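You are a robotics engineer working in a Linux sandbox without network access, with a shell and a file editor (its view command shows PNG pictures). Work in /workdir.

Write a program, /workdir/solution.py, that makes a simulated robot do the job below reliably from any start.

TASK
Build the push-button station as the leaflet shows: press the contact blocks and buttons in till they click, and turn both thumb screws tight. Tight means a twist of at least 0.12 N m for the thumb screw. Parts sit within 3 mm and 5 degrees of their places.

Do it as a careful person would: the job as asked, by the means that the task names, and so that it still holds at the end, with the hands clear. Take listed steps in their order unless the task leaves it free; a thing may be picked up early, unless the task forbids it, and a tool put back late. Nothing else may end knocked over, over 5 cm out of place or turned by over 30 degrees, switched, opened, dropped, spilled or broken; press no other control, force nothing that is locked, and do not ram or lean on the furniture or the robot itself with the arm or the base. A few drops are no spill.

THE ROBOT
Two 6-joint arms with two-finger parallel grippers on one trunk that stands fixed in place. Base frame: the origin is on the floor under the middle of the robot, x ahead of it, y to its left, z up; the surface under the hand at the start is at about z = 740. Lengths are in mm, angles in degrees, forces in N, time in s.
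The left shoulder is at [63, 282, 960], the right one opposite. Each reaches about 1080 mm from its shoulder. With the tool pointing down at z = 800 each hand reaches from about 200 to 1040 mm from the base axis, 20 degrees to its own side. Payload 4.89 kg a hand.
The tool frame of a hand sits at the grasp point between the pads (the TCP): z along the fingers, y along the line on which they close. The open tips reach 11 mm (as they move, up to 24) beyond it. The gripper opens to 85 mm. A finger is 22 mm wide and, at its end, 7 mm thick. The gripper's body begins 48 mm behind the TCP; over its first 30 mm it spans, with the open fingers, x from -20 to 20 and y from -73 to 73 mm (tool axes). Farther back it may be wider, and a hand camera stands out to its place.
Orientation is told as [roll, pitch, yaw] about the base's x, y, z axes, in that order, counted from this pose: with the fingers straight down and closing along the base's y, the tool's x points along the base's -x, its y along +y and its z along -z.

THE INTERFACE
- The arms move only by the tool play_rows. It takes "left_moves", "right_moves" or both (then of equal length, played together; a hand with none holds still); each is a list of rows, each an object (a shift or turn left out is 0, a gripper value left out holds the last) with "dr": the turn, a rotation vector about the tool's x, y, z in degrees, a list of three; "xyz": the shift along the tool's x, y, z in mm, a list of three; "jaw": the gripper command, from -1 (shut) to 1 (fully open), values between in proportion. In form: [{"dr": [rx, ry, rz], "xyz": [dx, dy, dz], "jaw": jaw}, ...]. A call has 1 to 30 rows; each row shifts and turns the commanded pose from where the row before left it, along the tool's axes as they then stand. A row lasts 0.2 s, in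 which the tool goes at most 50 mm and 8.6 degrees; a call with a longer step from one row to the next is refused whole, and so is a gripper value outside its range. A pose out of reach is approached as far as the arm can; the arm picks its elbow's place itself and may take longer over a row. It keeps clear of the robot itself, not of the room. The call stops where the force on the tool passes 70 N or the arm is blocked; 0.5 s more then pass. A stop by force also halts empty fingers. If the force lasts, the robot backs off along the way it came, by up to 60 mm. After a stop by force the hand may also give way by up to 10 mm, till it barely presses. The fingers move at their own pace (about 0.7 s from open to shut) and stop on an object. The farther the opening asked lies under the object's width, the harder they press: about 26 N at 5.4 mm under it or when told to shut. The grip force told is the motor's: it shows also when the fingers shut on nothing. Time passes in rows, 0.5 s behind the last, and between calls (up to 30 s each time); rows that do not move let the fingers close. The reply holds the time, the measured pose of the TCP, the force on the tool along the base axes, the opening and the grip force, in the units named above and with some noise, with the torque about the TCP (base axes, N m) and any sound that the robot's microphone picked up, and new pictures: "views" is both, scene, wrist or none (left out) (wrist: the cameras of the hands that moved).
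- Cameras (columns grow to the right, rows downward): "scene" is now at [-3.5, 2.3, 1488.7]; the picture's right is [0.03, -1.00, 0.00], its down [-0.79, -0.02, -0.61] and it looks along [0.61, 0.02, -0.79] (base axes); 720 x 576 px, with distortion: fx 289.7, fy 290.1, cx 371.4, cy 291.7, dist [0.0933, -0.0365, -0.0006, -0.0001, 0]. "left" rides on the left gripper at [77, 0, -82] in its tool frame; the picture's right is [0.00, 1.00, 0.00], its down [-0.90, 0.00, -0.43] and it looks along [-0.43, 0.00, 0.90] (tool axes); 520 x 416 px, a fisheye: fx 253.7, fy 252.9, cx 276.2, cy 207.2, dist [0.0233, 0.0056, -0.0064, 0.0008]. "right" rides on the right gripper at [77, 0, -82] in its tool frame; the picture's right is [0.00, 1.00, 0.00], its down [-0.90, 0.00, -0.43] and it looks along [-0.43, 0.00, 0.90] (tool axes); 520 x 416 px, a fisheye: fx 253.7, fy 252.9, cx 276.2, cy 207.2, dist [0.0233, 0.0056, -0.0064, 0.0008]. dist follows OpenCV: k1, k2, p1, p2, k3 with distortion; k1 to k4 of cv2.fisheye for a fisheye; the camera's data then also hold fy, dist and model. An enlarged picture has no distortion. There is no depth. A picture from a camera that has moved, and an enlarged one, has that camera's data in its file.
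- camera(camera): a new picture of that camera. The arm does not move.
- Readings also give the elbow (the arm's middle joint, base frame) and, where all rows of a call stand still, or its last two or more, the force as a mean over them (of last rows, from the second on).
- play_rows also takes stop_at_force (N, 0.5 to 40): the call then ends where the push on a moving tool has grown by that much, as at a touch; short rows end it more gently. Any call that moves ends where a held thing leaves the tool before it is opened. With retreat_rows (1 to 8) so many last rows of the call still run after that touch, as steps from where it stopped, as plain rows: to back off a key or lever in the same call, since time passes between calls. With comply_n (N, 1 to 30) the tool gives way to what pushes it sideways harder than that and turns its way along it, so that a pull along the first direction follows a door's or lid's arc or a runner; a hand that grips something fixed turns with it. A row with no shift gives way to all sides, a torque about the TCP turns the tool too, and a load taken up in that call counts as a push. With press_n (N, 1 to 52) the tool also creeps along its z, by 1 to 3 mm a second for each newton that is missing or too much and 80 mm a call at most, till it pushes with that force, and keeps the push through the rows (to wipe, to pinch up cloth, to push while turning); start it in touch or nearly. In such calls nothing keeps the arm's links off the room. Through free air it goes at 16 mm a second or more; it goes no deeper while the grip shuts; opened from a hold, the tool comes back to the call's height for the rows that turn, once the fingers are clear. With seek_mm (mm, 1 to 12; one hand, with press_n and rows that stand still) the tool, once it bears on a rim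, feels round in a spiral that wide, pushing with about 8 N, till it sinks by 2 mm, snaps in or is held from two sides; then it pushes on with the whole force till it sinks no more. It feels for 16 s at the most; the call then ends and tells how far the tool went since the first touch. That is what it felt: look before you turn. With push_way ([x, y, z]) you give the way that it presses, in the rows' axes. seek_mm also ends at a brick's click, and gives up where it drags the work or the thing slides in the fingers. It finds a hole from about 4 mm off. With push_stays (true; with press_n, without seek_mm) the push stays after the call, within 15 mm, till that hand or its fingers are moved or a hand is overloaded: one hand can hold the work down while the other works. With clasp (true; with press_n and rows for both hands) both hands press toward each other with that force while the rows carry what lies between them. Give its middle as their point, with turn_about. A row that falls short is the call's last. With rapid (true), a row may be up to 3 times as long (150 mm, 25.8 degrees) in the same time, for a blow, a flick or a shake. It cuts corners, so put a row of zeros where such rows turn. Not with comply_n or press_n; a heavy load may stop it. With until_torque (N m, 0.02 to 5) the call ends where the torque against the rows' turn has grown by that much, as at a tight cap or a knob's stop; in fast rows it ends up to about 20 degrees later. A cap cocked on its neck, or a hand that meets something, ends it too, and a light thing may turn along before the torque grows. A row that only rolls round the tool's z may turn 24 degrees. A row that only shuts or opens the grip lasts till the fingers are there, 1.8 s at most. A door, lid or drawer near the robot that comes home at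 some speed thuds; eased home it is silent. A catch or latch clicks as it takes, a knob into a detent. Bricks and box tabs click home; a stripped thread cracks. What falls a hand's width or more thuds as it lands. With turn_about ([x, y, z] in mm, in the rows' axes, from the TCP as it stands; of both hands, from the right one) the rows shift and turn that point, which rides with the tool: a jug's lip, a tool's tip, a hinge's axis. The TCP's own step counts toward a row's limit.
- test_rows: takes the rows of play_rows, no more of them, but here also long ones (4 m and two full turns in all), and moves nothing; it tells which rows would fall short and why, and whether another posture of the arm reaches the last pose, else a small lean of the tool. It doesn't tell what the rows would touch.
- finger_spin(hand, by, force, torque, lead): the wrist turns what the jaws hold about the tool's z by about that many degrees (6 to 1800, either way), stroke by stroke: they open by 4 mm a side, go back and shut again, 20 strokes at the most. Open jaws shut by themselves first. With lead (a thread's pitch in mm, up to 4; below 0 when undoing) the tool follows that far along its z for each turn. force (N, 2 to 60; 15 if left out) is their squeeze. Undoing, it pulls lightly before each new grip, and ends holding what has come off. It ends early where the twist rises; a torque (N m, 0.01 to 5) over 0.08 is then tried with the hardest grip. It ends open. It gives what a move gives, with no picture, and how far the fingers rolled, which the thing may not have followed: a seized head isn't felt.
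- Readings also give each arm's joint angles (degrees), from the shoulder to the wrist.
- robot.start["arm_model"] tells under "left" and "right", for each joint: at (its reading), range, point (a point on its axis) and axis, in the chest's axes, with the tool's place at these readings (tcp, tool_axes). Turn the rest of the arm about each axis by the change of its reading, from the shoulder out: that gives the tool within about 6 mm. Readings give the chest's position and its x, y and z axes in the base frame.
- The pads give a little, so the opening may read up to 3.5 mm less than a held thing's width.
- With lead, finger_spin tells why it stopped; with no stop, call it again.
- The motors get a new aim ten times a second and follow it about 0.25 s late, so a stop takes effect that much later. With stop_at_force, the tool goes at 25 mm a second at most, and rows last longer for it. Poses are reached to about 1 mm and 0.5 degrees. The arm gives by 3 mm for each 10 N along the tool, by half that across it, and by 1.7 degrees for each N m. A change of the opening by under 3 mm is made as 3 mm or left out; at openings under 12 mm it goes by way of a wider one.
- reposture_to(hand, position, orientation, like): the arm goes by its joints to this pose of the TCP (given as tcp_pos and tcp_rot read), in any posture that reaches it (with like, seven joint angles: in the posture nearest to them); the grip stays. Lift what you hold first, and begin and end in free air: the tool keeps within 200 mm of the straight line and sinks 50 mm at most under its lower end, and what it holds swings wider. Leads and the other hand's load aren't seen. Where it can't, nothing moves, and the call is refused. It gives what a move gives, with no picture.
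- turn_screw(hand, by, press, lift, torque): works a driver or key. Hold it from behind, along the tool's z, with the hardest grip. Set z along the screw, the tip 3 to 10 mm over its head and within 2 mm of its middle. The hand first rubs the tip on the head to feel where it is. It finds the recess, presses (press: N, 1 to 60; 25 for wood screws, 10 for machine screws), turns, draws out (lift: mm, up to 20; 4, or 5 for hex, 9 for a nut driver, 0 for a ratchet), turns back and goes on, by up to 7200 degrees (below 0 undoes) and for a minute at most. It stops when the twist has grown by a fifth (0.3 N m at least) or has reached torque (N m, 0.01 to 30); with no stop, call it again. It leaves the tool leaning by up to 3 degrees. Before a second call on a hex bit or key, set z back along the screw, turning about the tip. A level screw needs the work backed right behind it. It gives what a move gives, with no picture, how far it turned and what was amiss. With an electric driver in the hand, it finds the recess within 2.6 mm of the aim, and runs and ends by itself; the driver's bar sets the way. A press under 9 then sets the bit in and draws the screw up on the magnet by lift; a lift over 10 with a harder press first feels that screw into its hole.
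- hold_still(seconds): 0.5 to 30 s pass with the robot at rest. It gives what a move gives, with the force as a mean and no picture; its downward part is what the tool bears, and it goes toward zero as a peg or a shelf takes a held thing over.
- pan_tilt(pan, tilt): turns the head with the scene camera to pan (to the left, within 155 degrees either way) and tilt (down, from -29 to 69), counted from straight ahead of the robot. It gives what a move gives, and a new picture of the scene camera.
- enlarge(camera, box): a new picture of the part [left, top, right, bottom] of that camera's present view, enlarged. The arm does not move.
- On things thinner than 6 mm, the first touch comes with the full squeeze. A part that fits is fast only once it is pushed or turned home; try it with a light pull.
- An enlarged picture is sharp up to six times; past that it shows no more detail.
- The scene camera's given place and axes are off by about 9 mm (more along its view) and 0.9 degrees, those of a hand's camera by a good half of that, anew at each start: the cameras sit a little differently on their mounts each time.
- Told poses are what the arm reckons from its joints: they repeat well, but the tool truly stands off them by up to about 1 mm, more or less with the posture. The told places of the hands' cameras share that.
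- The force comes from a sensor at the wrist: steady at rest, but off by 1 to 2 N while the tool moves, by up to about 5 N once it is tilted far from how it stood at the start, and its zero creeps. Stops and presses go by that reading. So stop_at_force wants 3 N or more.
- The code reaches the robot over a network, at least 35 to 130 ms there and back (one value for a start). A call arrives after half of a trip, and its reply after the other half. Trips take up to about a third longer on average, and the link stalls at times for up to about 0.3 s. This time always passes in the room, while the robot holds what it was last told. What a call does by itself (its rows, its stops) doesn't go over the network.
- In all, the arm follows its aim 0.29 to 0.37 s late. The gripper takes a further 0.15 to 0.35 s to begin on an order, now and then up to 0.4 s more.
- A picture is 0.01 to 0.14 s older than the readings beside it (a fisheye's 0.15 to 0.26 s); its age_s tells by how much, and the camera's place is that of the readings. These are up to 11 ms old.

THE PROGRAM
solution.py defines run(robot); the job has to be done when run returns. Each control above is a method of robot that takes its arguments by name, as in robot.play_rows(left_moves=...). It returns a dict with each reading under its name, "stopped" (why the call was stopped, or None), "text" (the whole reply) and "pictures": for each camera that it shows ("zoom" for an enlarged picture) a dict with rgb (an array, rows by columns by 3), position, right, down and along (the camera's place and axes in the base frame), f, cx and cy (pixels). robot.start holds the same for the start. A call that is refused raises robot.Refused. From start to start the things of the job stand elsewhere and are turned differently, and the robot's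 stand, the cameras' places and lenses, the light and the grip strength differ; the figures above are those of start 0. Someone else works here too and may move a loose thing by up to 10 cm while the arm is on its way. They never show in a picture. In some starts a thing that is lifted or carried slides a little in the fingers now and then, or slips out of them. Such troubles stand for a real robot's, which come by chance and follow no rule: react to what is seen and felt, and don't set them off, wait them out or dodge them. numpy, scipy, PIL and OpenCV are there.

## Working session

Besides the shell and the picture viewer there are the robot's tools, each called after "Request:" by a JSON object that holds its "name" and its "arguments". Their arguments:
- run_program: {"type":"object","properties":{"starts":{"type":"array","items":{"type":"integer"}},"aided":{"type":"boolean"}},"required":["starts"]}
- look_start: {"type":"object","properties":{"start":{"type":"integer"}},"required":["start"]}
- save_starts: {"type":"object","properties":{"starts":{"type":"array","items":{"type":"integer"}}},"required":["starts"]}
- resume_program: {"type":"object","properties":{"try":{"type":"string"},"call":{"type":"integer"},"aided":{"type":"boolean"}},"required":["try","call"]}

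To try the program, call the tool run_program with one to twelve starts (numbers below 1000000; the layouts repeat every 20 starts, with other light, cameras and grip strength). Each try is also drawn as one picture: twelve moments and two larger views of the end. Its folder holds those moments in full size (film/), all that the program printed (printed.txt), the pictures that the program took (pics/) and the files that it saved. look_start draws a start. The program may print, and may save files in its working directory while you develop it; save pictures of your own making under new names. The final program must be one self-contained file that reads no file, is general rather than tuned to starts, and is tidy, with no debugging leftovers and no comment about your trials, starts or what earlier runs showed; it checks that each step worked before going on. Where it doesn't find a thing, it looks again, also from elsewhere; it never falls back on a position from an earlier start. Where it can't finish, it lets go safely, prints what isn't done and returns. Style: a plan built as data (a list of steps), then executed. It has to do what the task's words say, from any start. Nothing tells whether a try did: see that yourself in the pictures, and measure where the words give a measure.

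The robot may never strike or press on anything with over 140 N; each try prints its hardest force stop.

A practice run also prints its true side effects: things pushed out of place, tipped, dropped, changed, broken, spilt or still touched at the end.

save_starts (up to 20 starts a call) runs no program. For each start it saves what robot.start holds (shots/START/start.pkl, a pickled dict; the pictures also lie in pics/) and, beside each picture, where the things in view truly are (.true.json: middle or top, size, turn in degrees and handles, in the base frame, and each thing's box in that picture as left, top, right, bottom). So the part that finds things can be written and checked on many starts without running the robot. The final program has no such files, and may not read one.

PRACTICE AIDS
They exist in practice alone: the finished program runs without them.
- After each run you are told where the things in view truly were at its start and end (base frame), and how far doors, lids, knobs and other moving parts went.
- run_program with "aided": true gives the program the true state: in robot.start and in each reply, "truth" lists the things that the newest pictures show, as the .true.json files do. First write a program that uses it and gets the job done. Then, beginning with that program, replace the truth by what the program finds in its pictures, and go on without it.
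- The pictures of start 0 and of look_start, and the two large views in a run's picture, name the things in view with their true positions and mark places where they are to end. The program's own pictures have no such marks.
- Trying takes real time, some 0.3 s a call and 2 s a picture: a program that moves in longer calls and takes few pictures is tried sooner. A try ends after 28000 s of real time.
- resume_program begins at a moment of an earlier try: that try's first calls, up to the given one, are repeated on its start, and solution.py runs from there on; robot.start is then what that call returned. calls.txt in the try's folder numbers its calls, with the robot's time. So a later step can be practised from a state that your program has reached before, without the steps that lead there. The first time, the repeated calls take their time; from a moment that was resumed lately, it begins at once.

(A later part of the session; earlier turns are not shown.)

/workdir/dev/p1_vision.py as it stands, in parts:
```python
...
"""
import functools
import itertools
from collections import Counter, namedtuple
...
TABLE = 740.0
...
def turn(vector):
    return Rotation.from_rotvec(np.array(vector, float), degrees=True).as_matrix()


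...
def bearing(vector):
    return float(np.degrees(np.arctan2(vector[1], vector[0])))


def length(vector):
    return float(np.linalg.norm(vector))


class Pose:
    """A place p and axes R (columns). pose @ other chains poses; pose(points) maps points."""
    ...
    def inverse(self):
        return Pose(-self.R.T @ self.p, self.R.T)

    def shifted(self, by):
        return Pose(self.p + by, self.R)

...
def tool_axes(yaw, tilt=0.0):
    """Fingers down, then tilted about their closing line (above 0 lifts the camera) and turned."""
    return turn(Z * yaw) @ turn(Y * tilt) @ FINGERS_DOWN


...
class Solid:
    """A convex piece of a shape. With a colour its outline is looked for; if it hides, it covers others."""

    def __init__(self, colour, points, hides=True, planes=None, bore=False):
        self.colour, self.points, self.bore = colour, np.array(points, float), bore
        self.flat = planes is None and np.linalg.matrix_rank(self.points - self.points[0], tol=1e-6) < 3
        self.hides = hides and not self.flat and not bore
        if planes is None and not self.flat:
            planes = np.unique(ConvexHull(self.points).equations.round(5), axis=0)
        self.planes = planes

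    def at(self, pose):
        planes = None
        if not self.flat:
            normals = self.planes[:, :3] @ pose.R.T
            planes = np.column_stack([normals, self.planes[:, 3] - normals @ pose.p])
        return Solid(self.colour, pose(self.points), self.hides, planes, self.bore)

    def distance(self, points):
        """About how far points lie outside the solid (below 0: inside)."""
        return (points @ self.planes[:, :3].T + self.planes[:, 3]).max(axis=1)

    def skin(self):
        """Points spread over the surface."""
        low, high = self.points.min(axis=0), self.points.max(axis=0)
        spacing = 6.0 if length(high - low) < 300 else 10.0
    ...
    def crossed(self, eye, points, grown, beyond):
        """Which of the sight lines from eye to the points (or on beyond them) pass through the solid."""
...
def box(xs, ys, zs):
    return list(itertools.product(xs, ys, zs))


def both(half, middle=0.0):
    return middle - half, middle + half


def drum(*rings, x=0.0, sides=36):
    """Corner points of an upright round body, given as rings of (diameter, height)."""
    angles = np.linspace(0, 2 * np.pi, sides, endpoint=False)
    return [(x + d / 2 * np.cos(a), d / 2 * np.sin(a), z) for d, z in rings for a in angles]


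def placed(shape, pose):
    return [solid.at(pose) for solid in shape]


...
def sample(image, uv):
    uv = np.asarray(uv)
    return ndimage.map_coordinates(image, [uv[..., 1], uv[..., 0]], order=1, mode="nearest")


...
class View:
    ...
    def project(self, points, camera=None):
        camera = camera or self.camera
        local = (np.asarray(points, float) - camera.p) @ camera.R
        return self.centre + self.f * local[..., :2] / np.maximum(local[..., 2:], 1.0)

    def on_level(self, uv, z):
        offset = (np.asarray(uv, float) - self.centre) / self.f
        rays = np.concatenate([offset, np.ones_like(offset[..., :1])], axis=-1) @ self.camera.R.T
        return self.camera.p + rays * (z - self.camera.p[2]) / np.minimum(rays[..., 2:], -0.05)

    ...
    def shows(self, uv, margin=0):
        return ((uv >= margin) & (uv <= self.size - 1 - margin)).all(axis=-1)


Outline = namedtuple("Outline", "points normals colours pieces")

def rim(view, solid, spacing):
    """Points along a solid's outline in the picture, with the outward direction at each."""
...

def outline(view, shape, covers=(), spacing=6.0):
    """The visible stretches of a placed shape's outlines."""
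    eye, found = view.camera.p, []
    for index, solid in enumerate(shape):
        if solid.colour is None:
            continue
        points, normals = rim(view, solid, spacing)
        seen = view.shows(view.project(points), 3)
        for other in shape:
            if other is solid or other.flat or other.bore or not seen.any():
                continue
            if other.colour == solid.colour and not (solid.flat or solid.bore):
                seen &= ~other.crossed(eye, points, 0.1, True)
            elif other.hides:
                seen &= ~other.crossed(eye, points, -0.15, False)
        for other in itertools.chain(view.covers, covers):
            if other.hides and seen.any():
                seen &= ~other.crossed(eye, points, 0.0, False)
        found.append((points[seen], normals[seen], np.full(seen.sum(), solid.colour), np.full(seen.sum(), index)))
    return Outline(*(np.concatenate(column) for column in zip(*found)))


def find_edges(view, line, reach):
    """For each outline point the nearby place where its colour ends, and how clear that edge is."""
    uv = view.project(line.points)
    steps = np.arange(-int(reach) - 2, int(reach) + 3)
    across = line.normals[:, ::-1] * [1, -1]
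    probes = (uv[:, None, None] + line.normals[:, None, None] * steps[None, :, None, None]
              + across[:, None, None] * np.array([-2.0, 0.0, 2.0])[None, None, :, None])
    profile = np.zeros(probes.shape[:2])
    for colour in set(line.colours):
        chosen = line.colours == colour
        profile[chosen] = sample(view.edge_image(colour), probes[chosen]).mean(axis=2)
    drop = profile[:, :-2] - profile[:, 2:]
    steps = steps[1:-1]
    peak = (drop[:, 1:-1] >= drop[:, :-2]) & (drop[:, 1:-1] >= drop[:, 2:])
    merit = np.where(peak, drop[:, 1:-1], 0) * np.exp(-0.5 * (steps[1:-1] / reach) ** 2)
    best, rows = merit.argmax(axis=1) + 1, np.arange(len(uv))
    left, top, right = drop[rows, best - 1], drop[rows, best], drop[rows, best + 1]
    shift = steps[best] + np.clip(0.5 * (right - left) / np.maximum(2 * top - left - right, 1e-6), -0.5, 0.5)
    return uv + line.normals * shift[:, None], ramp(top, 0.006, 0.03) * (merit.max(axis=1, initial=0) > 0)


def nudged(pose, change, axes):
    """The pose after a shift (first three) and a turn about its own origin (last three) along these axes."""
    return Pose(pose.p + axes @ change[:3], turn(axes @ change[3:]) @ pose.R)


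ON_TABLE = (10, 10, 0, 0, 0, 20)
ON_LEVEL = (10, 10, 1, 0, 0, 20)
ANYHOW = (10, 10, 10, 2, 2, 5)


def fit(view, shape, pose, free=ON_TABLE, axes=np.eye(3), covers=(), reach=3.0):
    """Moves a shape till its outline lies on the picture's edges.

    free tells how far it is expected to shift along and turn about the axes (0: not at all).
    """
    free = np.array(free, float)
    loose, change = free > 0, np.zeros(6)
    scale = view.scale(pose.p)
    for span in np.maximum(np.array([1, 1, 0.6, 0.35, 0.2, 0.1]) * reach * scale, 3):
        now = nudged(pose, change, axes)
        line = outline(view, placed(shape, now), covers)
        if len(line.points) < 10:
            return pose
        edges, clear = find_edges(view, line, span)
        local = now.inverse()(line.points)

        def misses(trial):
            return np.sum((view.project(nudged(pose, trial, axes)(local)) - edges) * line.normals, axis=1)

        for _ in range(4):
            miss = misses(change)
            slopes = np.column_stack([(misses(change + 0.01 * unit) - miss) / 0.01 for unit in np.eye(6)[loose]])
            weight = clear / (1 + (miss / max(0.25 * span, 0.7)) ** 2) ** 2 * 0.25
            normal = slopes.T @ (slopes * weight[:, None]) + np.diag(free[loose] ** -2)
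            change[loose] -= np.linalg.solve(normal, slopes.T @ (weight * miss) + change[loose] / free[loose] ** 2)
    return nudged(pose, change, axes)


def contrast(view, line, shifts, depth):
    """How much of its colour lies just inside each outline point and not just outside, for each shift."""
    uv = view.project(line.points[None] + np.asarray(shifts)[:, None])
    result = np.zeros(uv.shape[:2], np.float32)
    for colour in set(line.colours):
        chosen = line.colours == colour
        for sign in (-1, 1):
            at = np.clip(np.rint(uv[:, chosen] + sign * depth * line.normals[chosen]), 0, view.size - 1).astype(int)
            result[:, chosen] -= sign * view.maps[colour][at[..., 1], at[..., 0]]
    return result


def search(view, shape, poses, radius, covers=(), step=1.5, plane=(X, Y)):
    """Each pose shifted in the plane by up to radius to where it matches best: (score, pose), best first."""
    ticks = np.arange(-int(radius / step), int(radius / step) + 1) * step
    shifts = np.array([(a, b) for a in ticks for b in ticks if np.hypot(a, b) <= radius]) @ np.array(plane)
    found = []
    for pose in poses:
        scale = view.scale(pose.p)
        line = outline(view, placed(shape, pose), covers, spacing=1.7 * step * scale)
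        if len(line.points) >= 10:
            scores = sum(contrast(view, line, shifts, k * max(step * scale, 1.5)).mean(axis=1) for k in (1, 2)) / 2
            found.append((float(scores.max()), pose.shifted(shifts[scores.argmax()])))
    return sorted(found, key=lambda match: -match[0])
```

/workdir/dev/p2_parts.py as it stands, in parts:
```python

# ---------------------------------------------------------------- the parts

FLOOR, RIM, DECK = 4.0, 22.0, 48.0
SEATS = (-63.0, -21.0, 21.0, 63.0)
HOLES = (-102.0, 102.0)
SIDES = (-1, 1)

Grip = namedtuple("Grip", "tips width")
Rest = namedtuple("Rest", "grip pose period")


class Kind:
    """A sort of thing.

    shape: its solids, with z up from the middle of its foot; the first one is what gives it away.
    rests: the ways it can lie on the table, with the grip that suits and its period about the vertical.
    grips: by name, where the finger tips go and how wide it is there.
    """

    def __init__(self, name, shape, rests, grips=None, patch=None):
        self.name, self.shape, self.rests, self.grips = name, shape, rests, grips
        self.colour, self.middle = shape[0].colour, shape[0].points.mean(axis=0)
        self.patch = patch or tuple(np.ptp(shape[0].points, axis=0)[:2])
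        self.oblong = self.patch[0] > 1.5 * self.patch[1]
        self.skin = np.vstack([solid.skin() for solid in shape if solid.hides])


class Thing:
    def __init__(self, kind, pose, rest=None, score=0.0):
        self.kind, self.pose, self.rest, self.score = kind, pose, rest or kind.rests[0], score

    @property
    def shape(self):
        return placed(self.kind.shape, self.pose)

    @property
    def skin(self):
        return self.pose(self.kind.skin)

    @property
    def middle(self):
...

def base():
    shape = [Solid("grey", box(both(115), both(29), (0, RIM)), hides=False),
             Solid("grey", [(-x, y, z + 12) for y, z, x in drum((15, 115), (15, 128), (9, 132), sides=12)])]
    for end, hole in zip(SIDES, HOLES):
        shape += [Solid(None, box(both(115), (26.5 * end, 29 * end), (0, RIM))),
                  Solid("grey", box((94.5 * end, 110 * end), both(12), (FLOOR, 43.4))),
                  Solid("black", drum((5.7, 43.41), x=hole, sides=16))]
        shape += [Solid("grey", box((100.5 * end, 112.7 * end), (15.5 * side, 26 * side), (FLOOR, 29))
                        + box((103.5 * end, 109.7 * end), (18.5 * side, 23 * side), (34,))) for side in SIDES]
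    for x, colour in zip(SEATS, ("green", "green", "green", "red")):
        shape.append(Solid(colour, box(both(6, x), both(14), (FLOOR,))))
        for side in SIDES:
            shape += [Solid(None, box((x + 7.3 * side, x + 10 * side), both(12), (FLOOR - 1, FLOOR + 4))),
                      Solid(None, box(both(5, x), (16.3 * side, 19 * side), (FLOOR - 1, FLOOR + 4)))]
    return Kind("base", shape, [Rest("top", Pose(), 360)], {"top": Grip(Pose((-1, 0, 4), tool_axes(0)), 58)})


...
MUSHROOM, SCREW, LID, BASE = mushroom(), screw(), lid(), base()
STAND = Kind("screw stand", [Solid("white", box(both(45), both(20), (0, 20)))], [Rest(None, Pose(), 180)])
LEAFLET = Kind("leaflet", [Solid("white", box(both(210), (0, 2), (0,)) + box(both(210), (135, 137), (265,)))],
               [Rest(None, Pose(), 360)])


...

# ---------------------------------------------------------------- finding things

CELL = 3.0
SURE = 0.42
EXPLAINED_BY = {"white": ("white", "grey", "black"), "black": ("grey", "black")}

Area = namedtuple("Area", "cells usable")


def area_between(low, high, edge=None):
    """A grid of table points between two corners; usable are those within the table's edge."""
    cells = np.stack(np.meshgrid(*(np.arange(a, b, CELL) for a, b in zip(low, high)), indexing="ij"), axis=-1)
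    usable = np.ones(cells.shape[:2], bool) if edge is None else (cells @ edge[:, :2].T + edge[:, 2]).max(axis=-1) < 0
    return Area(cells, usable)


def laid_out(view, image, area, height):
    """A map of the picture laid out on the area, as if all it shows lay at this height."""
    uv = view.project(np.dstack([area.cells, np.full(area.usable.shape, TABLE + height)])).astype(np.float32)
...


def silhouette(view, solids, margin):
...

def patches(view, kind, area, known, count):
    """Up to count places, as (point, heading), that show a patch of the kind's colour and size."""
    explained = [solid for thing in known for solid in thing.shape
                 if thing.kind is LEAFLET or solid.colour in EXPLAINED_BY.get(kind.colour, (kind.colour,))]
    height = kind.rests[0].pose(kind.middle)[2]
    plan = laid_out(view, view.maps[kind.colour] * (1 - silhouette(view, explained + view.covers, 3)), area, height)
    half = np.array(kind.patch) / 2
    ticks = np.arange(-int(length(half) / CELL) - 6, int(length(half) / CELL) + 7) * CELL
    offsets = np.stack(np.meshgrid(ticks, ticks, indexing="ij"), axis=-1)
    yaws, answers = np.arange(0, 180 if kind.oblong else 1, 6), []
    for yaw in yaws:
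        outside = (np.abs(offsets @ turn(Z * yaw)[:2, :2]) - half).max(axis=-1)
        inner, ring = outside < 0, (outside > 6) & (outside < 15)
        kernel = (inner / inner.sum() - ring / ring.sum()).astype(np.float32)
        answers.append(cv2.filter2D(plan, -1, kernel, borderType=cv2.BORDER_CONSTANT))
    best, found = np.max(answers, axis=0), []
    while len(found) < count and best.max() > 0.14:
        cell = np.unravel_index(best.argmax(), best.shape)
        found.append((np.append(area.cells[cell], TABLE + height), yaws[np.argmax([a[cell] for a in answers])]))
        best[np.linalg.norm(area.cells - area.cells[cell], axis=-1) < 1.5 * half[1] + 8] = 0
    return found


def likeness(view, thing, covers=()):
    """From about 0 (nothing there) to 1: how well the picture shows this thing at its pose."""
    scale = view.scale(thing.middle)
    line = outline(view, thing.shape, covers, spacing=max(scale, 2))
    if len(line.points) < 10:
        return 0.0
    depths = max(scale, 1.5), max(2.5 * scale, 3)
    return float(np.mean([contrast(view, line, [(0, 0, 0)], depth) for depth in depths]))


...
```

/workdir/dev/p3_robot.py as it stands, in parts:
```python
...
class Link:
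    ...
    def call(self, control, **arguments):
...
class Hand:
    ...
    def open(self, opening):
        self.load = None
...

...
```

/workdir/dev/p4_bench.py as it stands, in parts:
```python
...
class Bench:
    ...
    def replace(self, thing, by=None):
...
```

View /workdir/pics/m.png

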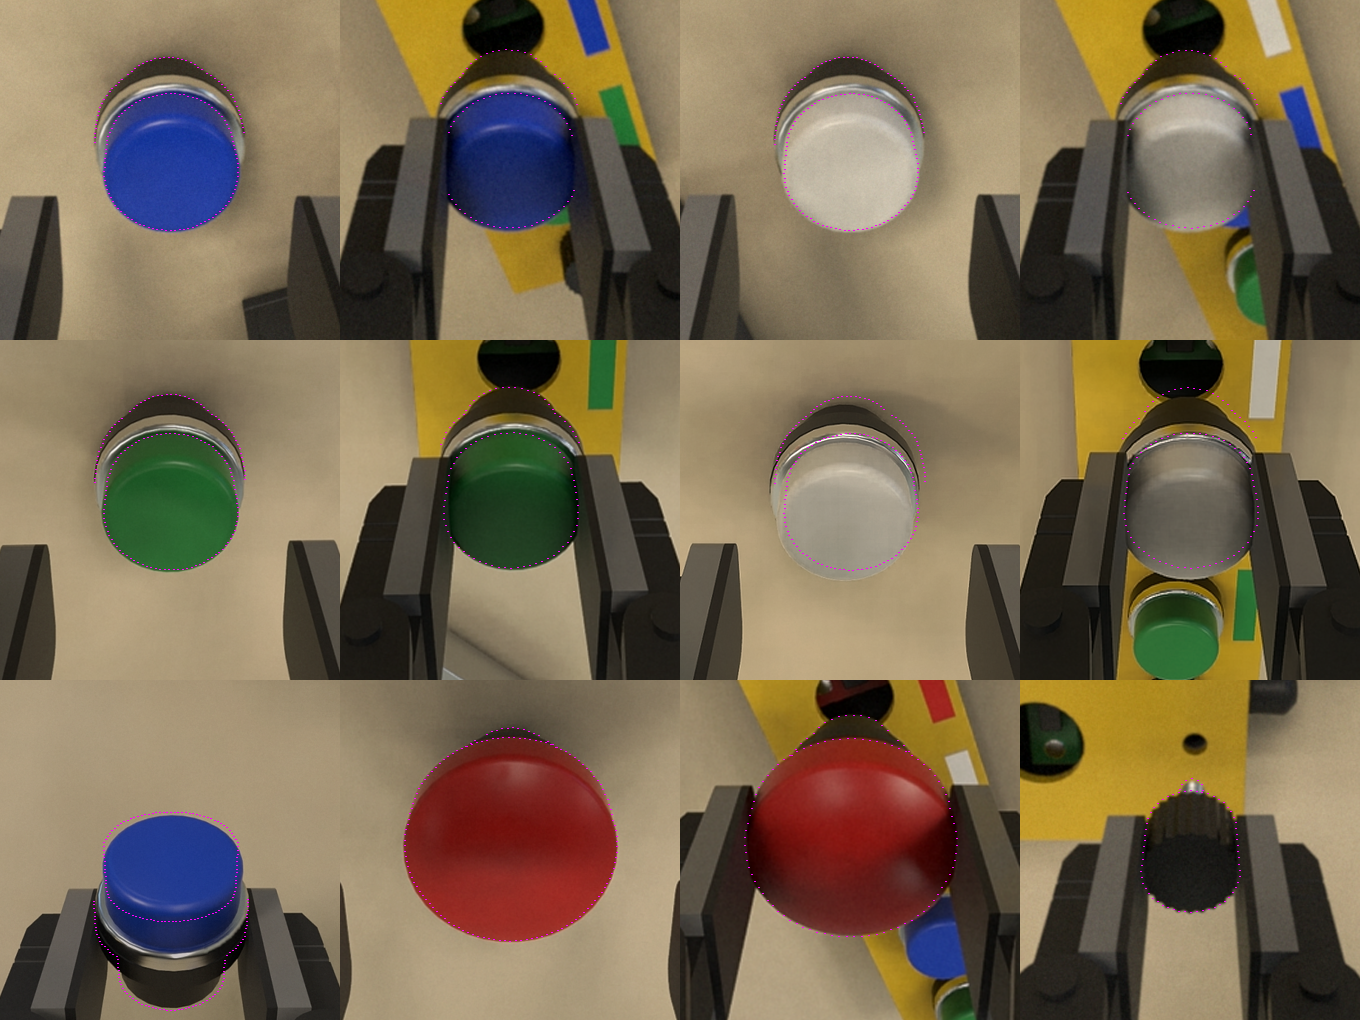

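```bash
cd /workdir && for s in 1 2 3; do echo == $s; awk '/carry_out  lid/{p=1} /carry_out  second thumb/{p=0} p' runs/019_start$s/dbg.txt | grep "feel.* 5 ->\|sight_st\|misfit\|!!" | cut -c1-120; done; echo; grep -h "feel.* 5 ->" runs/019_start[123]/dbg.txt | awk '{print $(NF-3),$(NF-2),$(NF-1),$NF}' | tr '\n' ';' | cut -c1-1500; echo; cut -c1-170 runs/019_start6/dbg.txt | sed -n '5,22p'
```

```text
== 1
444 v44 sight_station  left  -> [467.3, 130.5, 739.7]/[-0.0, -0.0, -158.4] s0.76 
449 v44 feel left [563.3, 167.6, 815.4]/[-36.2, -174.6, -0.6] 5 -> 7.92 [ 0.2 -0.1  7.9] 
453 v45 sight_station  left  -> [467.8, 130.4, 740.0]/[-0.0, -0.0, -158.6] s0.70 
453 v45 misfit  left first thumb screw -> [0.12 5.43 0.92]  
623 v46 sight_station  left  -> [467.9, 131.3, 739.9]/[-0.0, -0.0, -158.3] s0.85 
623 v46 misfit  left first thumb screw -> [0.10 -0.42 0.27]  
647 v50 sight_station  left  -> [468.3, 130.4, 740.1]/[-0.0, -0.0, -158.3] s0.82 
654 v50 feel left [373.4, 92.7, 817.2]/[33.7, -175.5, 0.4] 5 -> 5.67 [0.2 0.1 5.7] 
659 v51 sight_station  left  -> [467.9, 130.0, 739.9]/[-0.0, -0.0, -158.2] s0.81 
659 v51 misfit  left second thumb screw -> [0.36 2.90 0.62]  
831 v52 sight_station  left  -> [467.4, 130.4, 740.1]/[-0.0, -0.0, -158.4] s0.71 
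831 v52 misfit  left second thumb screw -> [0.28 -0.29 0.48]  
== 2
380 v40 sight_station  left  -> [524.5, 20.2, 740.1]/[-0.0, -0.0, -90.0] s0.80 
386 v40 feel left [524.9, 122.1, 817.9]/[-0.0, -179.1, 0.0] 5 -> 10.55 [ 0.5 -0.1 10.5] 
386 v40 !! first thumb screw: the thumb screw did not go in
393 v42 sight_station  left  -> [524.8, 20.3, 740.0]/[0.0, 0.0, -89.8] s0.79 
398 v42 feel left [525.3, 122.1, 817.3]/[0.2, -178.6, 0.1] 5 -> 6.03 [ 0.7 -0.   6. ] 
402 v43 sight_station  left  -> [524.6, 20.3, 739.7]/[0.0, 0.0, -89.7] s0.80 
402 v43 misfit  left first thumb screw -> [0.13 5.69 0.53]  
581 v44 sight_station  left  -> [524.3, 20.4, 740.3]/[0.0, 0.0, -89.6] s0.65 
581 v44 misfit  left first thumb screw -> [0.24 0.10 0.14]  
603 v48 sight_station  left  -> [522.6, 21.1, 740.3]/[0.0, 0.0, -89.7] s0.80 
610 v48 feel left [523.1, -81.0, 818.0]/[0.5, -178.9, 0.0] 5 -> 14.70 [ 0.4 -0.1 14.7] 
610 v48 !! second thumb screw: the thumb screw did not go in
617 v50 sight_station  left  -> [522.4, 20.7, 740.4]/[0.0, 0.0, -89.7] s0.79 
624 v50 feel left [522.9, -81.4, 818.3]/[0.5, -178.7, 0.1] 5 -> 4.87 [ 0.5 -0.1  4.8] 
628 v51 sight_station  left  -> [522.3, 21.0, 740.2]/[-0.0, -0.0, -90.0] s0.81 
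628 v51 misfit  left second thumb screw -> [0.86 2.79 0.81]  
803 v52 sight_station  left  -> [522.3, 21.0, 740.3]/[-0.0, -0.0, -90.1] s0.74 
803 v52 misfit  left second thumb screw -> [0.23 -0.02 0.34]  
== 3
394 v40 sight_station  left  -> [588.3, -63.2, 740.0]/[-0.0, -0.0, -174.7] s0.90 
401 v40 feel left [690.8, -53.4, 815.7]/[8.3, -179.3, 0.0] 5 -> 12.90 [ 1.  -0.  12.9] 
401 v40 !! first thumb screw: the thumb screw did not go in
408 v42 sight_station  left  -> [588.5, -63.2, 739.7]/[-0.0, -0.0, -174.7] s0.89 
415 v42 feel left [690.6, -53.3, 816.2]/[8.2, -178.8, -0.0] 5 -> 7.19 [-0.3 -0.2  7.2] 
420 v43 sight_station  left  -> [588.2, -63.6, 740.1]/[-0.0, -0.0, -174.8] s0.84 
420 v43 misfit  left first thumb screw -> [0.56 3.07 0.65]  
595 v44 sight_station  left  -> [588.7, -63.5, 740.0]/[-0.0, -0.0, -174.9] s0.72 
595 v44 misfit  left first thumb screw -> [0.15 -0.44 0.44]  
619 v48 sight_station  left  -> [589.2, -64.0, 740.3]/[-0.0, -0.0, -174.9] s0.74 
626 v48 feel left [487.3, -72.8, 817.5]/[8.0, -179.7, -0.0] 5 -> 10.73 [ 0.5 -0.  10.7] 
626 v48 !! second thumb screw: the thumb screw did not go in
634 v50 sight_station  left  -> [589.4, -64.2, 740.3]/[-0.0, -0.0, -175.0] s0.69 
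641 v50 feel left [487.1, -72.5, 818.0]/[7.9, -179.4, -0.1] 5 -> 5.71 [ 0.5 -0.   5.7] 
646 v51 sight_station  left  -> [589.4, -64.2, 740.1]/[-0.0, -0.0, -174.9] s0.70 
646 v51 misfit  left second thumb screw -> [0.48 2.81 0.61]  
813 v52 sight_station  left  -> [588.4, -63.5, 740.5]/[-0.0, -0.0, -175.1] s0.72 
813 v52 misfit  left second thumb screw -> [0.51 -0.42 0.35]  

3.31 [-0.4 0.4 3.3];[ 0.4 -0.3 5.7];3.24 [-0. 0.1 3.2];5.68 [0.4 0.4 5.7];[ 0.2 -0.2 11.2];[ 0.2 -0.1 7.9];5.67 [0.2 0.1 5.7];3.73 [-1.1 -0.8 3.5];3.91 [-0.6 -0.1 3.9];[ 0.6 0.4 15.3];[0.4 0.2 3. ];[-0.6 0.2 4. ];5.25 [-0.7 0.2 5.2];5.26 [-0.2 0.3 5.3];[0.2 0.3 3. ];[ 0.6 -0.3 2.2];[ 0.5 -0.1 10.5];0.7 -0. 6. ];[ 0.4 -0.1 14.7];[ 0.5 -0.1 4.8];4.32 [-0.2 0.3 4.3];4.10 [0.2 0.4 4.1];4.21 [-0.1 0.1 4.2];[ 0.5 -0.1 2.8];[ 0.3 -0.1 2.7];[ 0.5 -0.1 2.9];2.97 [-0.4 0. 2.9];3.78 [-0.5 -0.1 3.7];[ 0.4 0.4 10.9];[ 1. -0. 12.9];7.19 [-0.3 -0.2 7.2];[ 0.5 -0. 10.7];[ 0.5 -0. 5.7];3.67 [-0. 0.1 3.7];17.53 [-0.4 -0.3 17.5];6.20 [-0.5 -0.2 6.2];0.7 -0.2 14. ];2.93 [0.4 0.3 2.9];

53 v6 carry_out  finding the parts -> True  (14.4s)
59 v7 survey  -> None 14 new, min score 0.00 odd  clutter 192  (2.7s)
67 v8 measure  right <station top [699.7, -276.1, 751.0] y174.8 s0.00> -> [<station top [699.8, -276.5, 751.0] y174.8 s0.92> ]  (1.4s)
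76 v9 feel right [700.6, -276.1, 763.4]/[8.3, 179.8, 0.0] -> 0.44 [ 0.4 -0.2  0.1] 
78 v9 take right <station top [699.6, -276.0, 751.0] y174.7 s0.91> -> None 58.1 mid[1.1, -0.0, 12.5] pitch-0.1 
80 v9 pick  right <station top [699.7, -276.1, 751.0] y174.8 s0.00> -> None  (1.7s)
82 v9 DROP at [400.0, 309.4, 1280.2] [654.2, -139.7, 832.2]
82 v9    play_rows {'stopped': 'stopped in row 5 (right hand): the held thing left the tool'}
82 v9 !! setting the base within reach: the station slipped out of the right hand
87 v10 survey  -> None <station top [687.6, -237.5, 751.0] y177.3 s0.75> clutter 216  (1.7s)
97 v11 measure  right <station top [687.6, -237.5, 751.0] y177.3 s0.75> -> [<station top [686.9, -237.2, 751.0] y177.3 s0.91> ]  (1.0s)
102 v11   test left hand would fall short: row 6, 7 (row 6: joint 3 at its end (1 is at the shoulder); short by 14.0 mm and 0.0 degrees; no clear posture reaches the
102 v11   test left hand would fall short: row 7, 8 (row 7: joint 3 at its end (1 is at the shoulder); short by 30.0 mm and 1.0 degrees; no clear posture reaches the
107 v12 measure  left <station top [686.9, -237.2, 751.0] y177.3 s0.91> -> [<station top [688.1, -237.9, 751.0] y177.0 s0.86> ]  (1.2s)
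107 v12 !! setting the base within reach: the left hand has no clear way there
115 v13 survey  -> None <station top [688.1, -237.9, 751.0] y177.0 s0.86> clutter 184  
123 v14 measure  right <station top [688.1, -237.9, 751.0] y177.0 s0.86> -> [<station top [687.0, -237.2, 751.0] y177.3 s0.91> ]  (1.1s)
128 v14   test left hand would fall short: row 6, 7 (row 6: joint 3 at its end (1 is at the shoulder); short by 18.0 mm and 0.0 degrees; no clear posture reaches the
```

```bash
cd /workdir && grep -B4 -A9 DROP runs/019_start2/dbg.txt | cut -c1-190; grep -n "left the tool" -B5 runs/019_start2/calls.txt | cut -c1-200 | head; head -c 600 runs/019_start2/calls.txt; grep -B6 -A5 "met 0 mm" runs/019_start1/dbg.txt | cut -c1-170;  grep -B3 -A3 "not where" runs/019_start3/dbg.txt | cut -c1-170
```

```text
852 v59 measure  right <blue button top [491.1, -334.7, 769.9] y0.0 s0.81> -> [<blue button top [490.2, -336.4, 769.9] y0.0 s0.68> ]  
858 v60 feel right [490.4, -336.2, 787.9]/[0.0, 180.0, 0.0] -> 0.86 [-0.8 -0.3 -0.1] 
860 v60 take right <blue button top [490.4, -336.2, 769.9] y90.0 s0.80> -> None 24.8 mid[-0.7, -0.0, 18.0] pitch0.4 
862 v60 pick  right <blue button top [491.1, -334.7, 769.9] y0.0 s0.81> -> None  
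864 v60 DROP at [399.9, 309.9, 1280.4] [519.9, 21.0, 868.1]
864 v60    play_rows {'stopped': 'stopped in row 10 (right hand): the held thing left the tool'}
864 v60 !! blue button: the blue button slipped out of the right hand
870 v61 survey  -> None <blue button top [363.7, -11.0, 769.9] y0.0 s0.49> clutter 1588  
876 v62 sight_station  left  -> [522.8, 21.6, 739.9]/[0.0, 0.0, -89.9] s0.82 
876 v62 misfit  left blue button -> None  
886 v63 measure  right <blue button top [363.7, -11.0, 769.9] y0.0 s0.49> -> [<blue button side [363.7, -12.3, 755.0] y-165.5 s0.60> ]  
893 v64 feel right [383.0, -7.4, 771.5]/[20.6, -178.8, -0.0] -> 0.61 [ 0.4 -0.4 -0.2] 
895 v64 take right <blue button side [362.6, -12.2, 755.0] y-166.8 s0.58> -> None 29.7 mid[21.4, -0.0, 16.5] pitch89.7 
897 v64 pick  right <blue button top [363.7, -11.0, 769.9] y0.0 s0.49> -> None  
1 1.2 s pan_tilt
2 3.9 s play_rows
3 6.8 s play_rows
4 6.9 s enlarge
5 7.0 s enlarge
6 12.5 s test_rows
7 16.2 s play_rows
8 16.3 s enlarge
9 18.3 s test_rows
10 21.2 s play_rows
11 21.3 s enlarge
12 23.2 s test_rows
13 29.1 s play_rows
14 29.2 s enlarge
15 35.2 s play_rows
16 35.3 s test_rows
17 38.8 s play_rows
18 38.9 s enlarge
19 40.1 s test_rows
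20 44.6 s play_rows
21 44.8 s enlarge
22 46.1 s test_rows
23 52.0 s play_rows
24 52.1 s enlarge
25 56.7 s play_rows
26 56.8 s enlarge
27 56.9 s enlarge
28 60.4 s enlarge
29 60.5 s enlarge
30 61.3 s test_rows
31 65.4 s play_rows
32 66.5 s play_rows198 v19 sight_station  left  -> [469.8, 132.2, 740.3]/[-0.0, -0.0, -160.3] s0.81 
198 v19 misfit  left second green contact block -> [0.43 0.34 0.31]  
198 v19 carry_out  second green contact block -> True  (2.7s)
202 v20 survey  -> None <station top [469.8, 132.2, 751.0] y-160.3 s0.00> clutter 1584  
209 v21 measure  left <green block side [602.2, 311.5, 747.0] y108.7 s0.79> -> [<green block side [605.3, 314.6, 747.0] y107.2 s0.93> ]  
218 v22 feel left [603.3, 317.3, 766.4]/[106.8, 144.9, 0.0] -> 0.57 [-0.2 -0.5 -0.1] 
221 v22 !! third green contact block: the fingers met 0 mm instead of the green block
226 v23 survey  -> None <green block side [610.8, 260.9, 747.0] y109.1 s0.76> clutter 1584  
233 v24 sight_station  left  -> [469.8, 132.3, 740.0]/[-0.0, -0.0, -160.2] s0.94 
233 v24 misfit  left third green contact block -> None  
236 v25 measure  left <green block side [610.8, 260.9, 747.0] y109.1 s0.76> -> [<green block side [612.5, 262.9, 747.0] y106.2 s0.98> ]  
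244 v26 feel left [611.7, 266.1, 766.4]/[108.0, 144.0, 0.0] -> 0.43 [ 0.2  0.  -0.4] 
913 v64 misfit  right blue button -> [0.36 1.65 0.09]  
913 v64 carry_out  blue button -> True  (4.5s)
917 v65 survey  -> None <station top [587.4, -64.5, 775.0] y-174.8 s0.00> clutter 0  
924 v66 !! white button: the white button is not where it was seen
930 v67 survey  -> None <white button top [457.1, -1.8, 769.9] y0.0 s0.59> clutter 0  
938 v68 sight_station  right  -> [587.7, -65.0, 740.2]/[-0.0, -0.0, -174.9] s0.83 
938 v68 misfit  right white button -> None  
```

```bash
cd /workdir && mkdir -p dev/old019 && cp dev/p[1-5]_*.py dev/hook.py dev/old019/ && python3 - <<'EOF'
s=open('dev/p1_vision.py').read()
s=s.replace('''    """A convex piece of a shape. With a colour its outline is looked for; if it hides, it covers others."""

    def __init__(self, colour, points, hides=True, planes=None, bore=False):
        self.colour, self.points, self.bore = colour, np.array(points, float), bore
        self.flat = planes is None and np.linalg.matrix_rank(self.points - self.points[0], tol=1e-6) < 3
        self.hides = hides and not self.flat and not bore
        if planes is None and not self.flat:
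            planes = np.unique(ConvexHull(self.points).equations.round(5), axis=0)
        self.planes = planes

    def at(self, pose):
        planes = None
        if not self.flat:
            normals = self.planes[:, :3] @ pose.R.T
            planes = np.column_stack([normals, self.planes[:, 3] - normals @ pose.p])
        return Solid(self.colour, pose(self.points), self.hides, planes, self.bore)
''','''    """A convex piece of a shape, a flat mark or a bore.

    Its outline is looked for if it has a colour and is not shiny. If it hides, it covers what lies behind.
    """

    def __init__(self, colour, points, hides=True, bore=False, shiny=False):
        self.colour, self.points, self.bore = colour, np.array(points, float), bore
        self.bulky = not bore and np.linalg.matrix_rank(self.points - self.points[0], tol=1e-6) == 3
        self.hides, self.outlined = hides and self.bulky, colour is not None and not shiny
        self.planes = np.unique(ConvexHull(self.points).equations.round(5), axis=0) if self.bulky else np.empty((0, 4))

    def at(self, pose):
        moved, normals = copy.copy(self), self.planes[:, :3] @ pose.R.T
        moved.points, moved.planes = pose(self.points), np.column_stack([normals, self.planes[:, 3] - normals @ pose.p])
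        return moved
''')
s=s.replace("import functools\n","import copy\nimport functools\n")
s=s.replace('''Outline = namedtuple("Outline", "points normals colours pieces")''','''Outline = namedtuple("Outline", "points normals colours")''')
s=s[:s.index("def outline(view")]+'''def outline(view, shape, covers=(), spacing=6.0):
    """The visible stretches of a placed shape's outlines."""
    eye, found = view.camera.p, []
    for solid in shape:
        if not solid.outlined:
            continue
        points, normals = rim(view, solid, spacing)
        seen = view.shows(view.project(points), 3)
        for other in shape:
            if other is solid or not other.bulky or not seen.any():
                continue
            if other.colour == solid.colour and solid.bulky:
                seen &= ~other.crossed(eye, points, 0.1, True)
            elif other.hides:
                seen &= ~other.crossed(eye, points, -0.15, False)
        for other in itertools.chain(view.covers, covers):
            if other.hides and seen.any():
                seen &= ~other.crossed(eye, points, 0.0, False)
        found.append((points[seen], normals[seen], np.full(seen.sum(), solid.colour)))
    return Outline(*(np.concatenate(column) for column in zip(*found)))


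'''+s[s.index("def find_edges"):s.index("ON_TABLE = ")]+'''ON_TABLE = (10, 10, 0, 0, 0, 20)
ON_LEVEL = (10, 10, 1, 0, 0, 20)
NEARLY_LEVEL = (10, 10, 10, 2, 2, 5)
ANYHOW = (10, 10, 10, 20, 20, 20)


def fit(views, shape, pose, free=ON_TABLE, axes=np.eye(3), covers=(), reach=3.0):
    """Moves a shape till its outlines lie on the pictures' edges.

    free tells how far it is expected to shift along and turn about the axes (0: not at all).
    """
    free = np.array(free, float)
    loose, change = free > 0, np.zeros(6)
    scale = np.mean([view.scale(pose.p) for view in views])
    for span in np.maximum(np.array([1, 1, 0.6, 0.35, 0.2, 0.1]) * reach * scale, 3):
        now = nudged(pose, change, axes)
        lines = [outline(view, placed(shape, now), covers) for view in views]
        edges, clear = zip(*(find_edges(view, line, span) for view, line in zip(views, lines)))
        clear = np.concatenate(clear)
        if len(clear) < 10:
            return pose
        trust = clear * 8 * len(views) / (len(clear) * max(0.25 * scale, 0.5) ** 2)

        def misses(trial):
            move = nudged(pose, trial, axes) @ now.inverse()
            return np.concatenate([np.sum((view.project(move(line.points)) - found) * line.normals, axis=1)
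                                   for view, line, found in zip(views, lines, edges)])

        for _ in range(4):
            miss = misses(change)
            slopes = np.column_stack([(misses(change + 0.01 * unit) - miss) / 0.01 for unit in np.eye(6)[loose]])
            weight = trust / (1 + (miss / max(0.25 * span, 0.7)) ** 2) ** 2
            normal = slopes.T @ (slopes * weight[:, None]) + np.diag(free[loose] ** -2)
            change[loose] -= np.linalg.solve(normal, slopes.T @ (weight * miss) + change[loose] / free[loose] ** 2)
    return nudged(pose, change, axes)


'''+s[s.index("def contrast"):s.index("def search")]+'''def search(views, shape, poses, radius, covers=(), step=1.5, ways=(X, Y)):
    """Each pose shifted along the ways by up to radius to where it matches best: (score, pose), best first."""
    ticks = np.arange(-int(radius / step), int(radius / step) + 1) * step
    shifts = np.array([shift for shift in itertools.product(ticks, repeat=len(ways)) if length(shift) <= radius]) @ np.array(ways)
    found = []
    for pose in poses:
        solids, scores = placed(shape, pose), np.zeros(len(shifts))
        for view in views:
            depth = max(step * view.scale(pose.p), 1.5)
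            line = outline(view, solids, covers, spacing=1.7 * depth)
            if len(line.points) >= 10:
                scores += contrast(view, line, shifts, (depth, 2 * depth)) / len(views)
        found.append((float(scores.max()), pose.shifted(shifts[scores.argmax()])))
    return sorted(found, key=lambda match: -match[0])
'''
old=s[s.index("def contrast"):s.index("def search")]
s=s.replace(old,'''def contrast(view, line, shifts, depths):
    """For each shift, how much of its colour lies just inside the outline and not just outside."""
    uv = view.project(line.points[None] + np.asarray(shifts)[:, None])
    total = np.zeros(len(uv))
    for colour, depth, sign in itertools.product(set(line.colours), depths, (-1, 1)):
        chosen = line.colours == colour
        at = np.clip(np.rint(uv[:, chosen] + sign * depth * line.normals[chosen]), 0, view.size - 1).astype(int)
        total -= sign * view.maps[colour][at[..., 1], at[..., 0]].sum(axis=1)
    return total / (len(depths) * len(line.points))


''')
open('dev/p1_vision.py','w').write(s)

s=open('dev/p2_parts.py').read()
head='''

# ---------------------------------------------------------------- the parts

FLOOR, RIM, DECK = 4.0, 22.0, 48.0
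SEATS = (-63.0, -21.0, 21.0, 63.0)
HOLES = (-102.0, 102.0)
SIDES = (-1, 1)
ROUND = 15

# tips: where the finger tips go, in the part's frame. use: "fit" puts the part in, "pass" leaves its top
# free for the other hand, "lift" only gets it out of a tight spot.
Grip = namedtuple("Grip", "use tips width")


class Kind:
    """A sort of thing.

    shape: its solids, with z up from the middle of its foot; the first one is what gives it away.
    period: the turn about z after which it looks the same.
    leans: the turns from upright in which it can rest on the table, the usual one first.
    grips: the ways to hold it, the one for fitting it first.
    """

    def __init__(self, name, shape, period=360, leans=(Z * 0,), grips=(), patch=None):
        self.name, self.shape, self.period, self.grips = name, shape, period, grips
        self.colour, self.middle = shape[0].colour, shape[0].points.mean(axis=0)
        self.patch = patch or tuple(np.ptp(shape[0].points, axis=0)[:2])
        self.oblong = self.patch[0] > 1.5 * self.patch[1]
        self.skin = np.vstack([solid.skin() for solid in shape if solid.hides])
        corners = np.vstack([solid.points for solid in shape])
        self.height = corners[:, 2].max()
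        self.rests = [Pose(Z * -(corners @ turn(lean)[2]).min(), turn(lean)) for lean in leans]


class Thing:
    def __init__(self, kind, pose, score=0.0):
        self.kind, self.pose, self.score = kind, pose, score

    @property
    def shape(self):
        return placed(self.kind.shape, self.pose)

    @property
    def skin(self):
        return self.pose(self.kind.skin)

    @property
    def middle(self):
        return self.pose(self.kind.middle)

    def near(self, point, within):
        return np.linalg.norm(self.skin - point, axis=1).min() < within


def grip(use, point, along, across, width):
    """Finger tips at the point, the fingers pointing along one axis and closing along the other."""
    return Grip(use, Pose(point, np.column_stack([np.cross(across, along), across, along])), width)


def block(colour):
    shape = [Solid(colour, box(both(5.8), both(14.8), (0,)) + box(both(7), both(16), (1.2, 25))),
             Solid("black", box(both(3), both(4), (25, 28)))]
    grips = [grip("fit", (0, 0, 13), -Z, X, 14), grip("pass", (4, 0, 12.5), X, Y, 32),
             grip("pass", (0, 5, 1), -Y, X, 14), grip("pass", (0, 0, 10), Z, X, 14),
             grip("lift", (3, 0, 14), X, Z, 27), grip("lift", (0, 0, 13), -Z, Y, 32),
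             grip("lift", (0, 0, 12), Z, Y, 32), grip("lift", (0, 4, 12.5), -Y, X, 14)]
    return Kind(colour + " block", shape, 180, (Y * 90, Z * 0, X * 90), grips, patch=(27, 27))


BARREL = Solid("black", drum((20, 0), (22, 1), (22, 14)))


def button(colour):
    shape = [Solid(colour, drum((25, 22.5), (25, 31.5), (23, 32.7), (12, 33))), Solid("black", drum((30, 14), (30, 19.5))),
             BARREL, Solid("white", drum((30, 19.5), (30, 21.5), (28, 22.5)), shiny=True)]
    grips = [grip("fit", (0, 0, 24), -Z, X, 25), grip("pass", (7, 0, 9), X, Y, 30), grip("pass", (0, 0, 10), Z, Y, 22)]
    return Kind(colour + " button", shape, ROUND, (Z * 0, Y * 73, Y * 180), grips)


def mushroom():
    shape = [Solid("red", drum((34, 28), (40, 30), (40, 37), (36, 41), (22, 43.3), (8, 44))),
             Solid("black", drum((30, 14), (30, 22))), BARREL, Solid(None, drum((18, 22), (18, 28)))]
    grips = [grip("fit", (0, 0, 28), -Z, X, 39.5), grip("pass", (6, 0, 10), X, Y, 30), grip("pass", (0, 0, 10), Z, Y, 22),
             grip("lift", (5, 0, 34), X, Y, 39.5)]
    return Kind("mushroom button", shape, ROUND, (Z * 0, Y * 73, Y * 180), grips)


def screw():
    shape = [Solid("black", drum((17.7, 16), (17.7, 30))), Solid("grey", drum((5, 0), (5, 16), sides=12))]
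    grips = [grip("fit", (0, 0, 22.5), -Z, X, 17.7), grip("pass", (3, 0, 10), X, Y, 17.7), grip("pass", (0, 0, 11), Z, Y, 5)]
    kind = Kind("thumb screw", shape, ROUND, (Z * 0, Y * 90, Y * 68, Y * 180), grips)
    kind.rests[0] = Pose(Z * 4)
    return kind


def lid():
    shape = [Solid("yellow", box(both(115), both(29), (0, 26)), hides=False),
             Solid(None, box(both(115), both(29), (0, 22)))]
    for x, colour in zip(SEATS, ("green", "blue", "white", "red")):
        shape.append(Solid(colour, box(both(15, x), (-26, -19), (26.01,))))
        shape.append(Solid("grey", drum((22.8, 22.2), (22.8, 26), x=x), bore=True))
    shape += [Solid("grey", drum((6.2, 22.2), (6.2, 26), x=x, sides=16), bore=True) for x in HOLES]
    grips = [grip("fit", (x, 0, 8), -Z, Y, 58) for x in (0, -30, 30)]
    return Kind("lid", shape, grips=grips)


'''
mid=s[s.index("def base():"):s.index("# ---------------------------------------------------------------- finding things")]
mid=mid.replace('''Kind("base", shape, [Rest("top", Pose(), 360)], {"top": Grip(Pose((-1, 0, 4), tool_axes(0)), 58)})''','''Kind("base", shape)''')
mid=mid.replace(", [Rest(None, Pose(), 180)])",", 180)").replace(''',
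               [Rest(None, Pose(), 360)])''',")")
tail='''# ---------------------------------------------------------------- finding things

CELL = 3.0
SURE = 0.42
EXPLAINED_BY = {"white": ("white", "grey", "black"), "black": ("grey", "black")}

Area = namedtuple("Area", "cells usable")


'''+s[s.index("def area_between"):s.index("def patches")]+'''def unexplained(view, kind, known, margin, rest=0.0):
    """Where the picture shows the kind's colour; where known things account for it, only the rest of it."""
    explained = [solid for thing in known for solid in thing.shape
                 if thing.kind is LEAFLET or solid.colour in EXPLAINED_BY.get(kind.colour, (kind.colour,))]
    return view.maps[kind.colour] * (1 - (1 - rest) * silhouette(view, explained, margin)) * (1 - silhouette(view, view.covers, 3))


def patches(view, kind, area, known, count):
    """Up to count places, as (point, heading), that show a patch of the kind's colour and size."""
    height = kind.rests[0](kind.middle)[2]
    plan = laid_out(view, unexplained(view, kind, known, 3), area, height)
'''+s[s.index("    half = np.array(kind.patch) / 2"):s.index("def likeness")]+'''def likeness(views, thing, covers=()):
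    """From about 0 (nothing there) to 1: how well the pictures show this thing at its pose."""
    scores = []
    for view in views:
        scale = view.scale(thing.middle)
        line = outline(view, thing.shape, covers, spacing=max(scale, 2))
        if len(line.points) >= 10:
            scores.append(contrast(view, line, [(0, 0, 0)], (max(scale, 1.5), max(2.5 * scale, 3)))[0])
    return float(sum(scores) / max(len(scores), len(views) - 1, 1))


def refitted(views, thing, covers=(), free=ON_TABLE, reach=3.0):
    centred = Pose(thing.middle, thing.pose.R)
    found = fit(views, placed(thing.kind.shape, Pose(-thing.kind.middle)), centred, free, covers=covers, reach=reach)
    thing = Thing(thing.kind, found @ Pose(-thing.kind.middle))
    thing.score = likeness(views, thing, covers)
    return thing


def centred_on(point, kind, axes):
    return Pose(point, axes) @ Pose(-kind.middle)


def identify(view, kind, point, yaw, covers):
    """The way to rest on the table that best matches a patch; the kind's usual one wins a close call."""
    pixel, matches = view.project(point), []
    benefit = 0.2 / max(view.scale(point), 1)

    def merit(thing):
        return thing.score + benefit * np.allclose(thing.pose.R[2], kind.rests[0].R[2])

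    for rest in kind.rests:
        if kind.oblong:
            yaws = [yaw + half + off for half in range(0, kind.period, 180) for off in (-3, 0, 3)]
        else:
            yaws = range(0, kind.period if abs(rest.R[2, 2]) > 0.99 else 360, 15)
        middle = view.on_level(pixel, TABLE + rest(kind.middle)[2])
        poses = [centred_on(middle, kind, turn(Z * angle) @ rest.R) for angle in yaws]
        matches += [Thing(kind, pose, score) for score, pose in search([view], kind.shape, poses, 9 if kind.oblong else 6, covers)[:4]]
    best = sorted(matches, key=merit, reverse=True)[:5]
    return max((refitted([view], thing, covers) for thing in best if merit(thing) >= merit(best[0]) - 0.2), key=merit)


def covers_near(things, point, within=45.0):
    return [solid for thing in things if thing.near(point, within) for solid in thing.shape if solid.hides]


def find(view, wanted, area, known=(), covers=(), doubts=()):
    """The things that rest on the table within the area, beside those known. wanted tells how many of each kind.

    doubts are things that were looked for closely in vain; a match there has to be very good.
    """
    wanted, found = Counter(wanted), []

    def merit(thing):
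        return thing.score - 0.3 * sum(doubt.kind is thing.kind and length(doubt.middle - thing.middle) < 20 for doubt in doubts)

    for kind in list(wanted):
        rivals = [other for other in wanted if (other.colour, other.oblong) == (kind.colour, kind.oblong)]
        if not wanted[kind]:
            continue
        others, options = [*known, *found], []
        for point, yaw in patches(view, kind, area, others, sum(wanted[rival] for rival in rivals) + 1 + len(doubts)):
            near = [*covers, *covers_near(others, point)]
            options.append(max((identify(view, rival, point, yaw, near) for rival in rivals), key=merit))
        for thing in sorted(options, key=merit, reverse=True):
            if merit(thing) > SURE and wanted[thing.kind] and all(length(thing.middle - other.middle) > 15 for other in found):
                wanted[thing.kind] -= 1
                found.append(thing)
    return found


def clumps(views, kind, point, radius, known):
    """Up to two places in space, as (point, long axis), where all views show the kind's colour."""
    ticks = np.arange(-radius, radius + 1, 4.0)
    grid = np.stack(np.meshgrid(point[0] + ticks, point[1] + ticks, TABLE + np.arange(4, 90, 4.0), indexing="ij"), axis=-1)
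    votes = np.ones(grid.shape[:3])
    for view in views:
        uv = view.project(grid)
        blurred = cv2.GaussianBlur(unexplained(view, kind, known, 1, rest=0.25), (0, 0), 4 * view.scale(point))
        votes *= (0.03 + sample(blurred, uv) * view.shows(uv)) ** (1 / len(views))
    found = []
    while len(found) < 2 and votes.max() > 0.3:
        labels, _ = ndimage.label(votes > 0.6 * votes.max())
        points = grid[labels == labels.flat[votes.argmax()]]
        if kind.oblong:
            points = grid[votes > 0.6 * votes.max()]
        middle = points.mean(axis=0)
        found.append((middle, np.linalg.svd(points - middle, full_matrices=False)[2][0]))
        votes[np.linalg.norm((grid - middle)[..., :2], axis=-1) < kind.patch[0] * 0.8] = 0
    return found


def attitudes(kind, axis):
    """Axes that cover the ways in which a thing can lie; an oblong one lies along the given axis."""
    if kind.oblong:
        return [turn(Z * (bearing(axis) + half + yaw)) @ turn(Y * pitch) @ turn(X * roll) for half in (0, 180)
                for yaw in (-3, 3) for pitch in (-12, -6, 0, 6, 12) for roll in range(-48, 49, 12)]
    return [turn(Z * yaw) @ turn(Y * tilt) @ turn(Z * spin) for tilt in range(0, 181, 18)
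            for yaw in np.linspace(0, 360, 1 + int(19 * np.sin(np.radians(tilt))), endpoint=False)
            for spin in range(0, kind.period, 20)]


def find_anyhow(views, kind, point, radius, known):
    """A thing of this kind near the point, however it lies and on whatever; None if there is none."""
    area = area_between(point[:2] - radius, point[:2] + radius)
    resting = [thing for view in views for thing in find(view, [kind], area, known)]
    matches = [refitted(views, thing, covers_near(known, thing.middle)) for thing in resting]
    for thing in matches:
        thing.score += 0.05
    for middle, axis in clumps(views, kind, point, radius, known):
        covers = covers_near(known, middle, kind.patch[0] / 2 + 30)
        step = 4 if kind.oblong else 2.5
        poses = [centred_on(middle, kind, axes) for axes in attitudes(kind, axis)]
        poses = [pose for _, pose in search(views, kind.shape, poses, 3 * step, (), step, (X, Y, Z))[:60]]
        for _, pose in search(views, kind.shape, poses, 2 * step, covers, step, (X, Y, Z))[:8]:
            matches.append(refitted(views, refitted(views, Thing(kind, pose), covers, ANYHOW, 1.5 * step), covers, ANYHOW, 2))

    def apart(thing):
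        deepest = min([solid.distance(thing.skin).min() for solid in covers_near(known, thing.middle, 30)], default=0)
        return min(deepest, thing.skin[:, 2].min() - TABLE)

    return max((thing for thing in matches if thing.score > SURE and apart(thing) > -5), key=lambda thing: thing.score, default=None)
'''
open('dev/p2_parts.py','w').write(head+mid+tail)
EOF
sed -n '/^def base/,/^LEAFLET/p' dev/p2_parts.py | tail -8
```

```text
    return Kind("base", shape)


GREEN_BLOCK, RED_BLOCK = block("green"), block("red")
GREEN_BUTTON, BLUE_BUTTON, WHITE_BUTTON = button("green"), button("blue"), button("white")
MUSHROOM, SCREW, LID, BASE = mushroom(), screw(), lid(), base()
STAND = Kind("screw stand", [Solid("white", box(both(45), both(20), (0, 20)))], 180)
LEAFLET = Kind("leaflet", [Solid("white", box(both(210), (0, 2), (0,)) + box(both(210), (135, 137), (265,)))])
```

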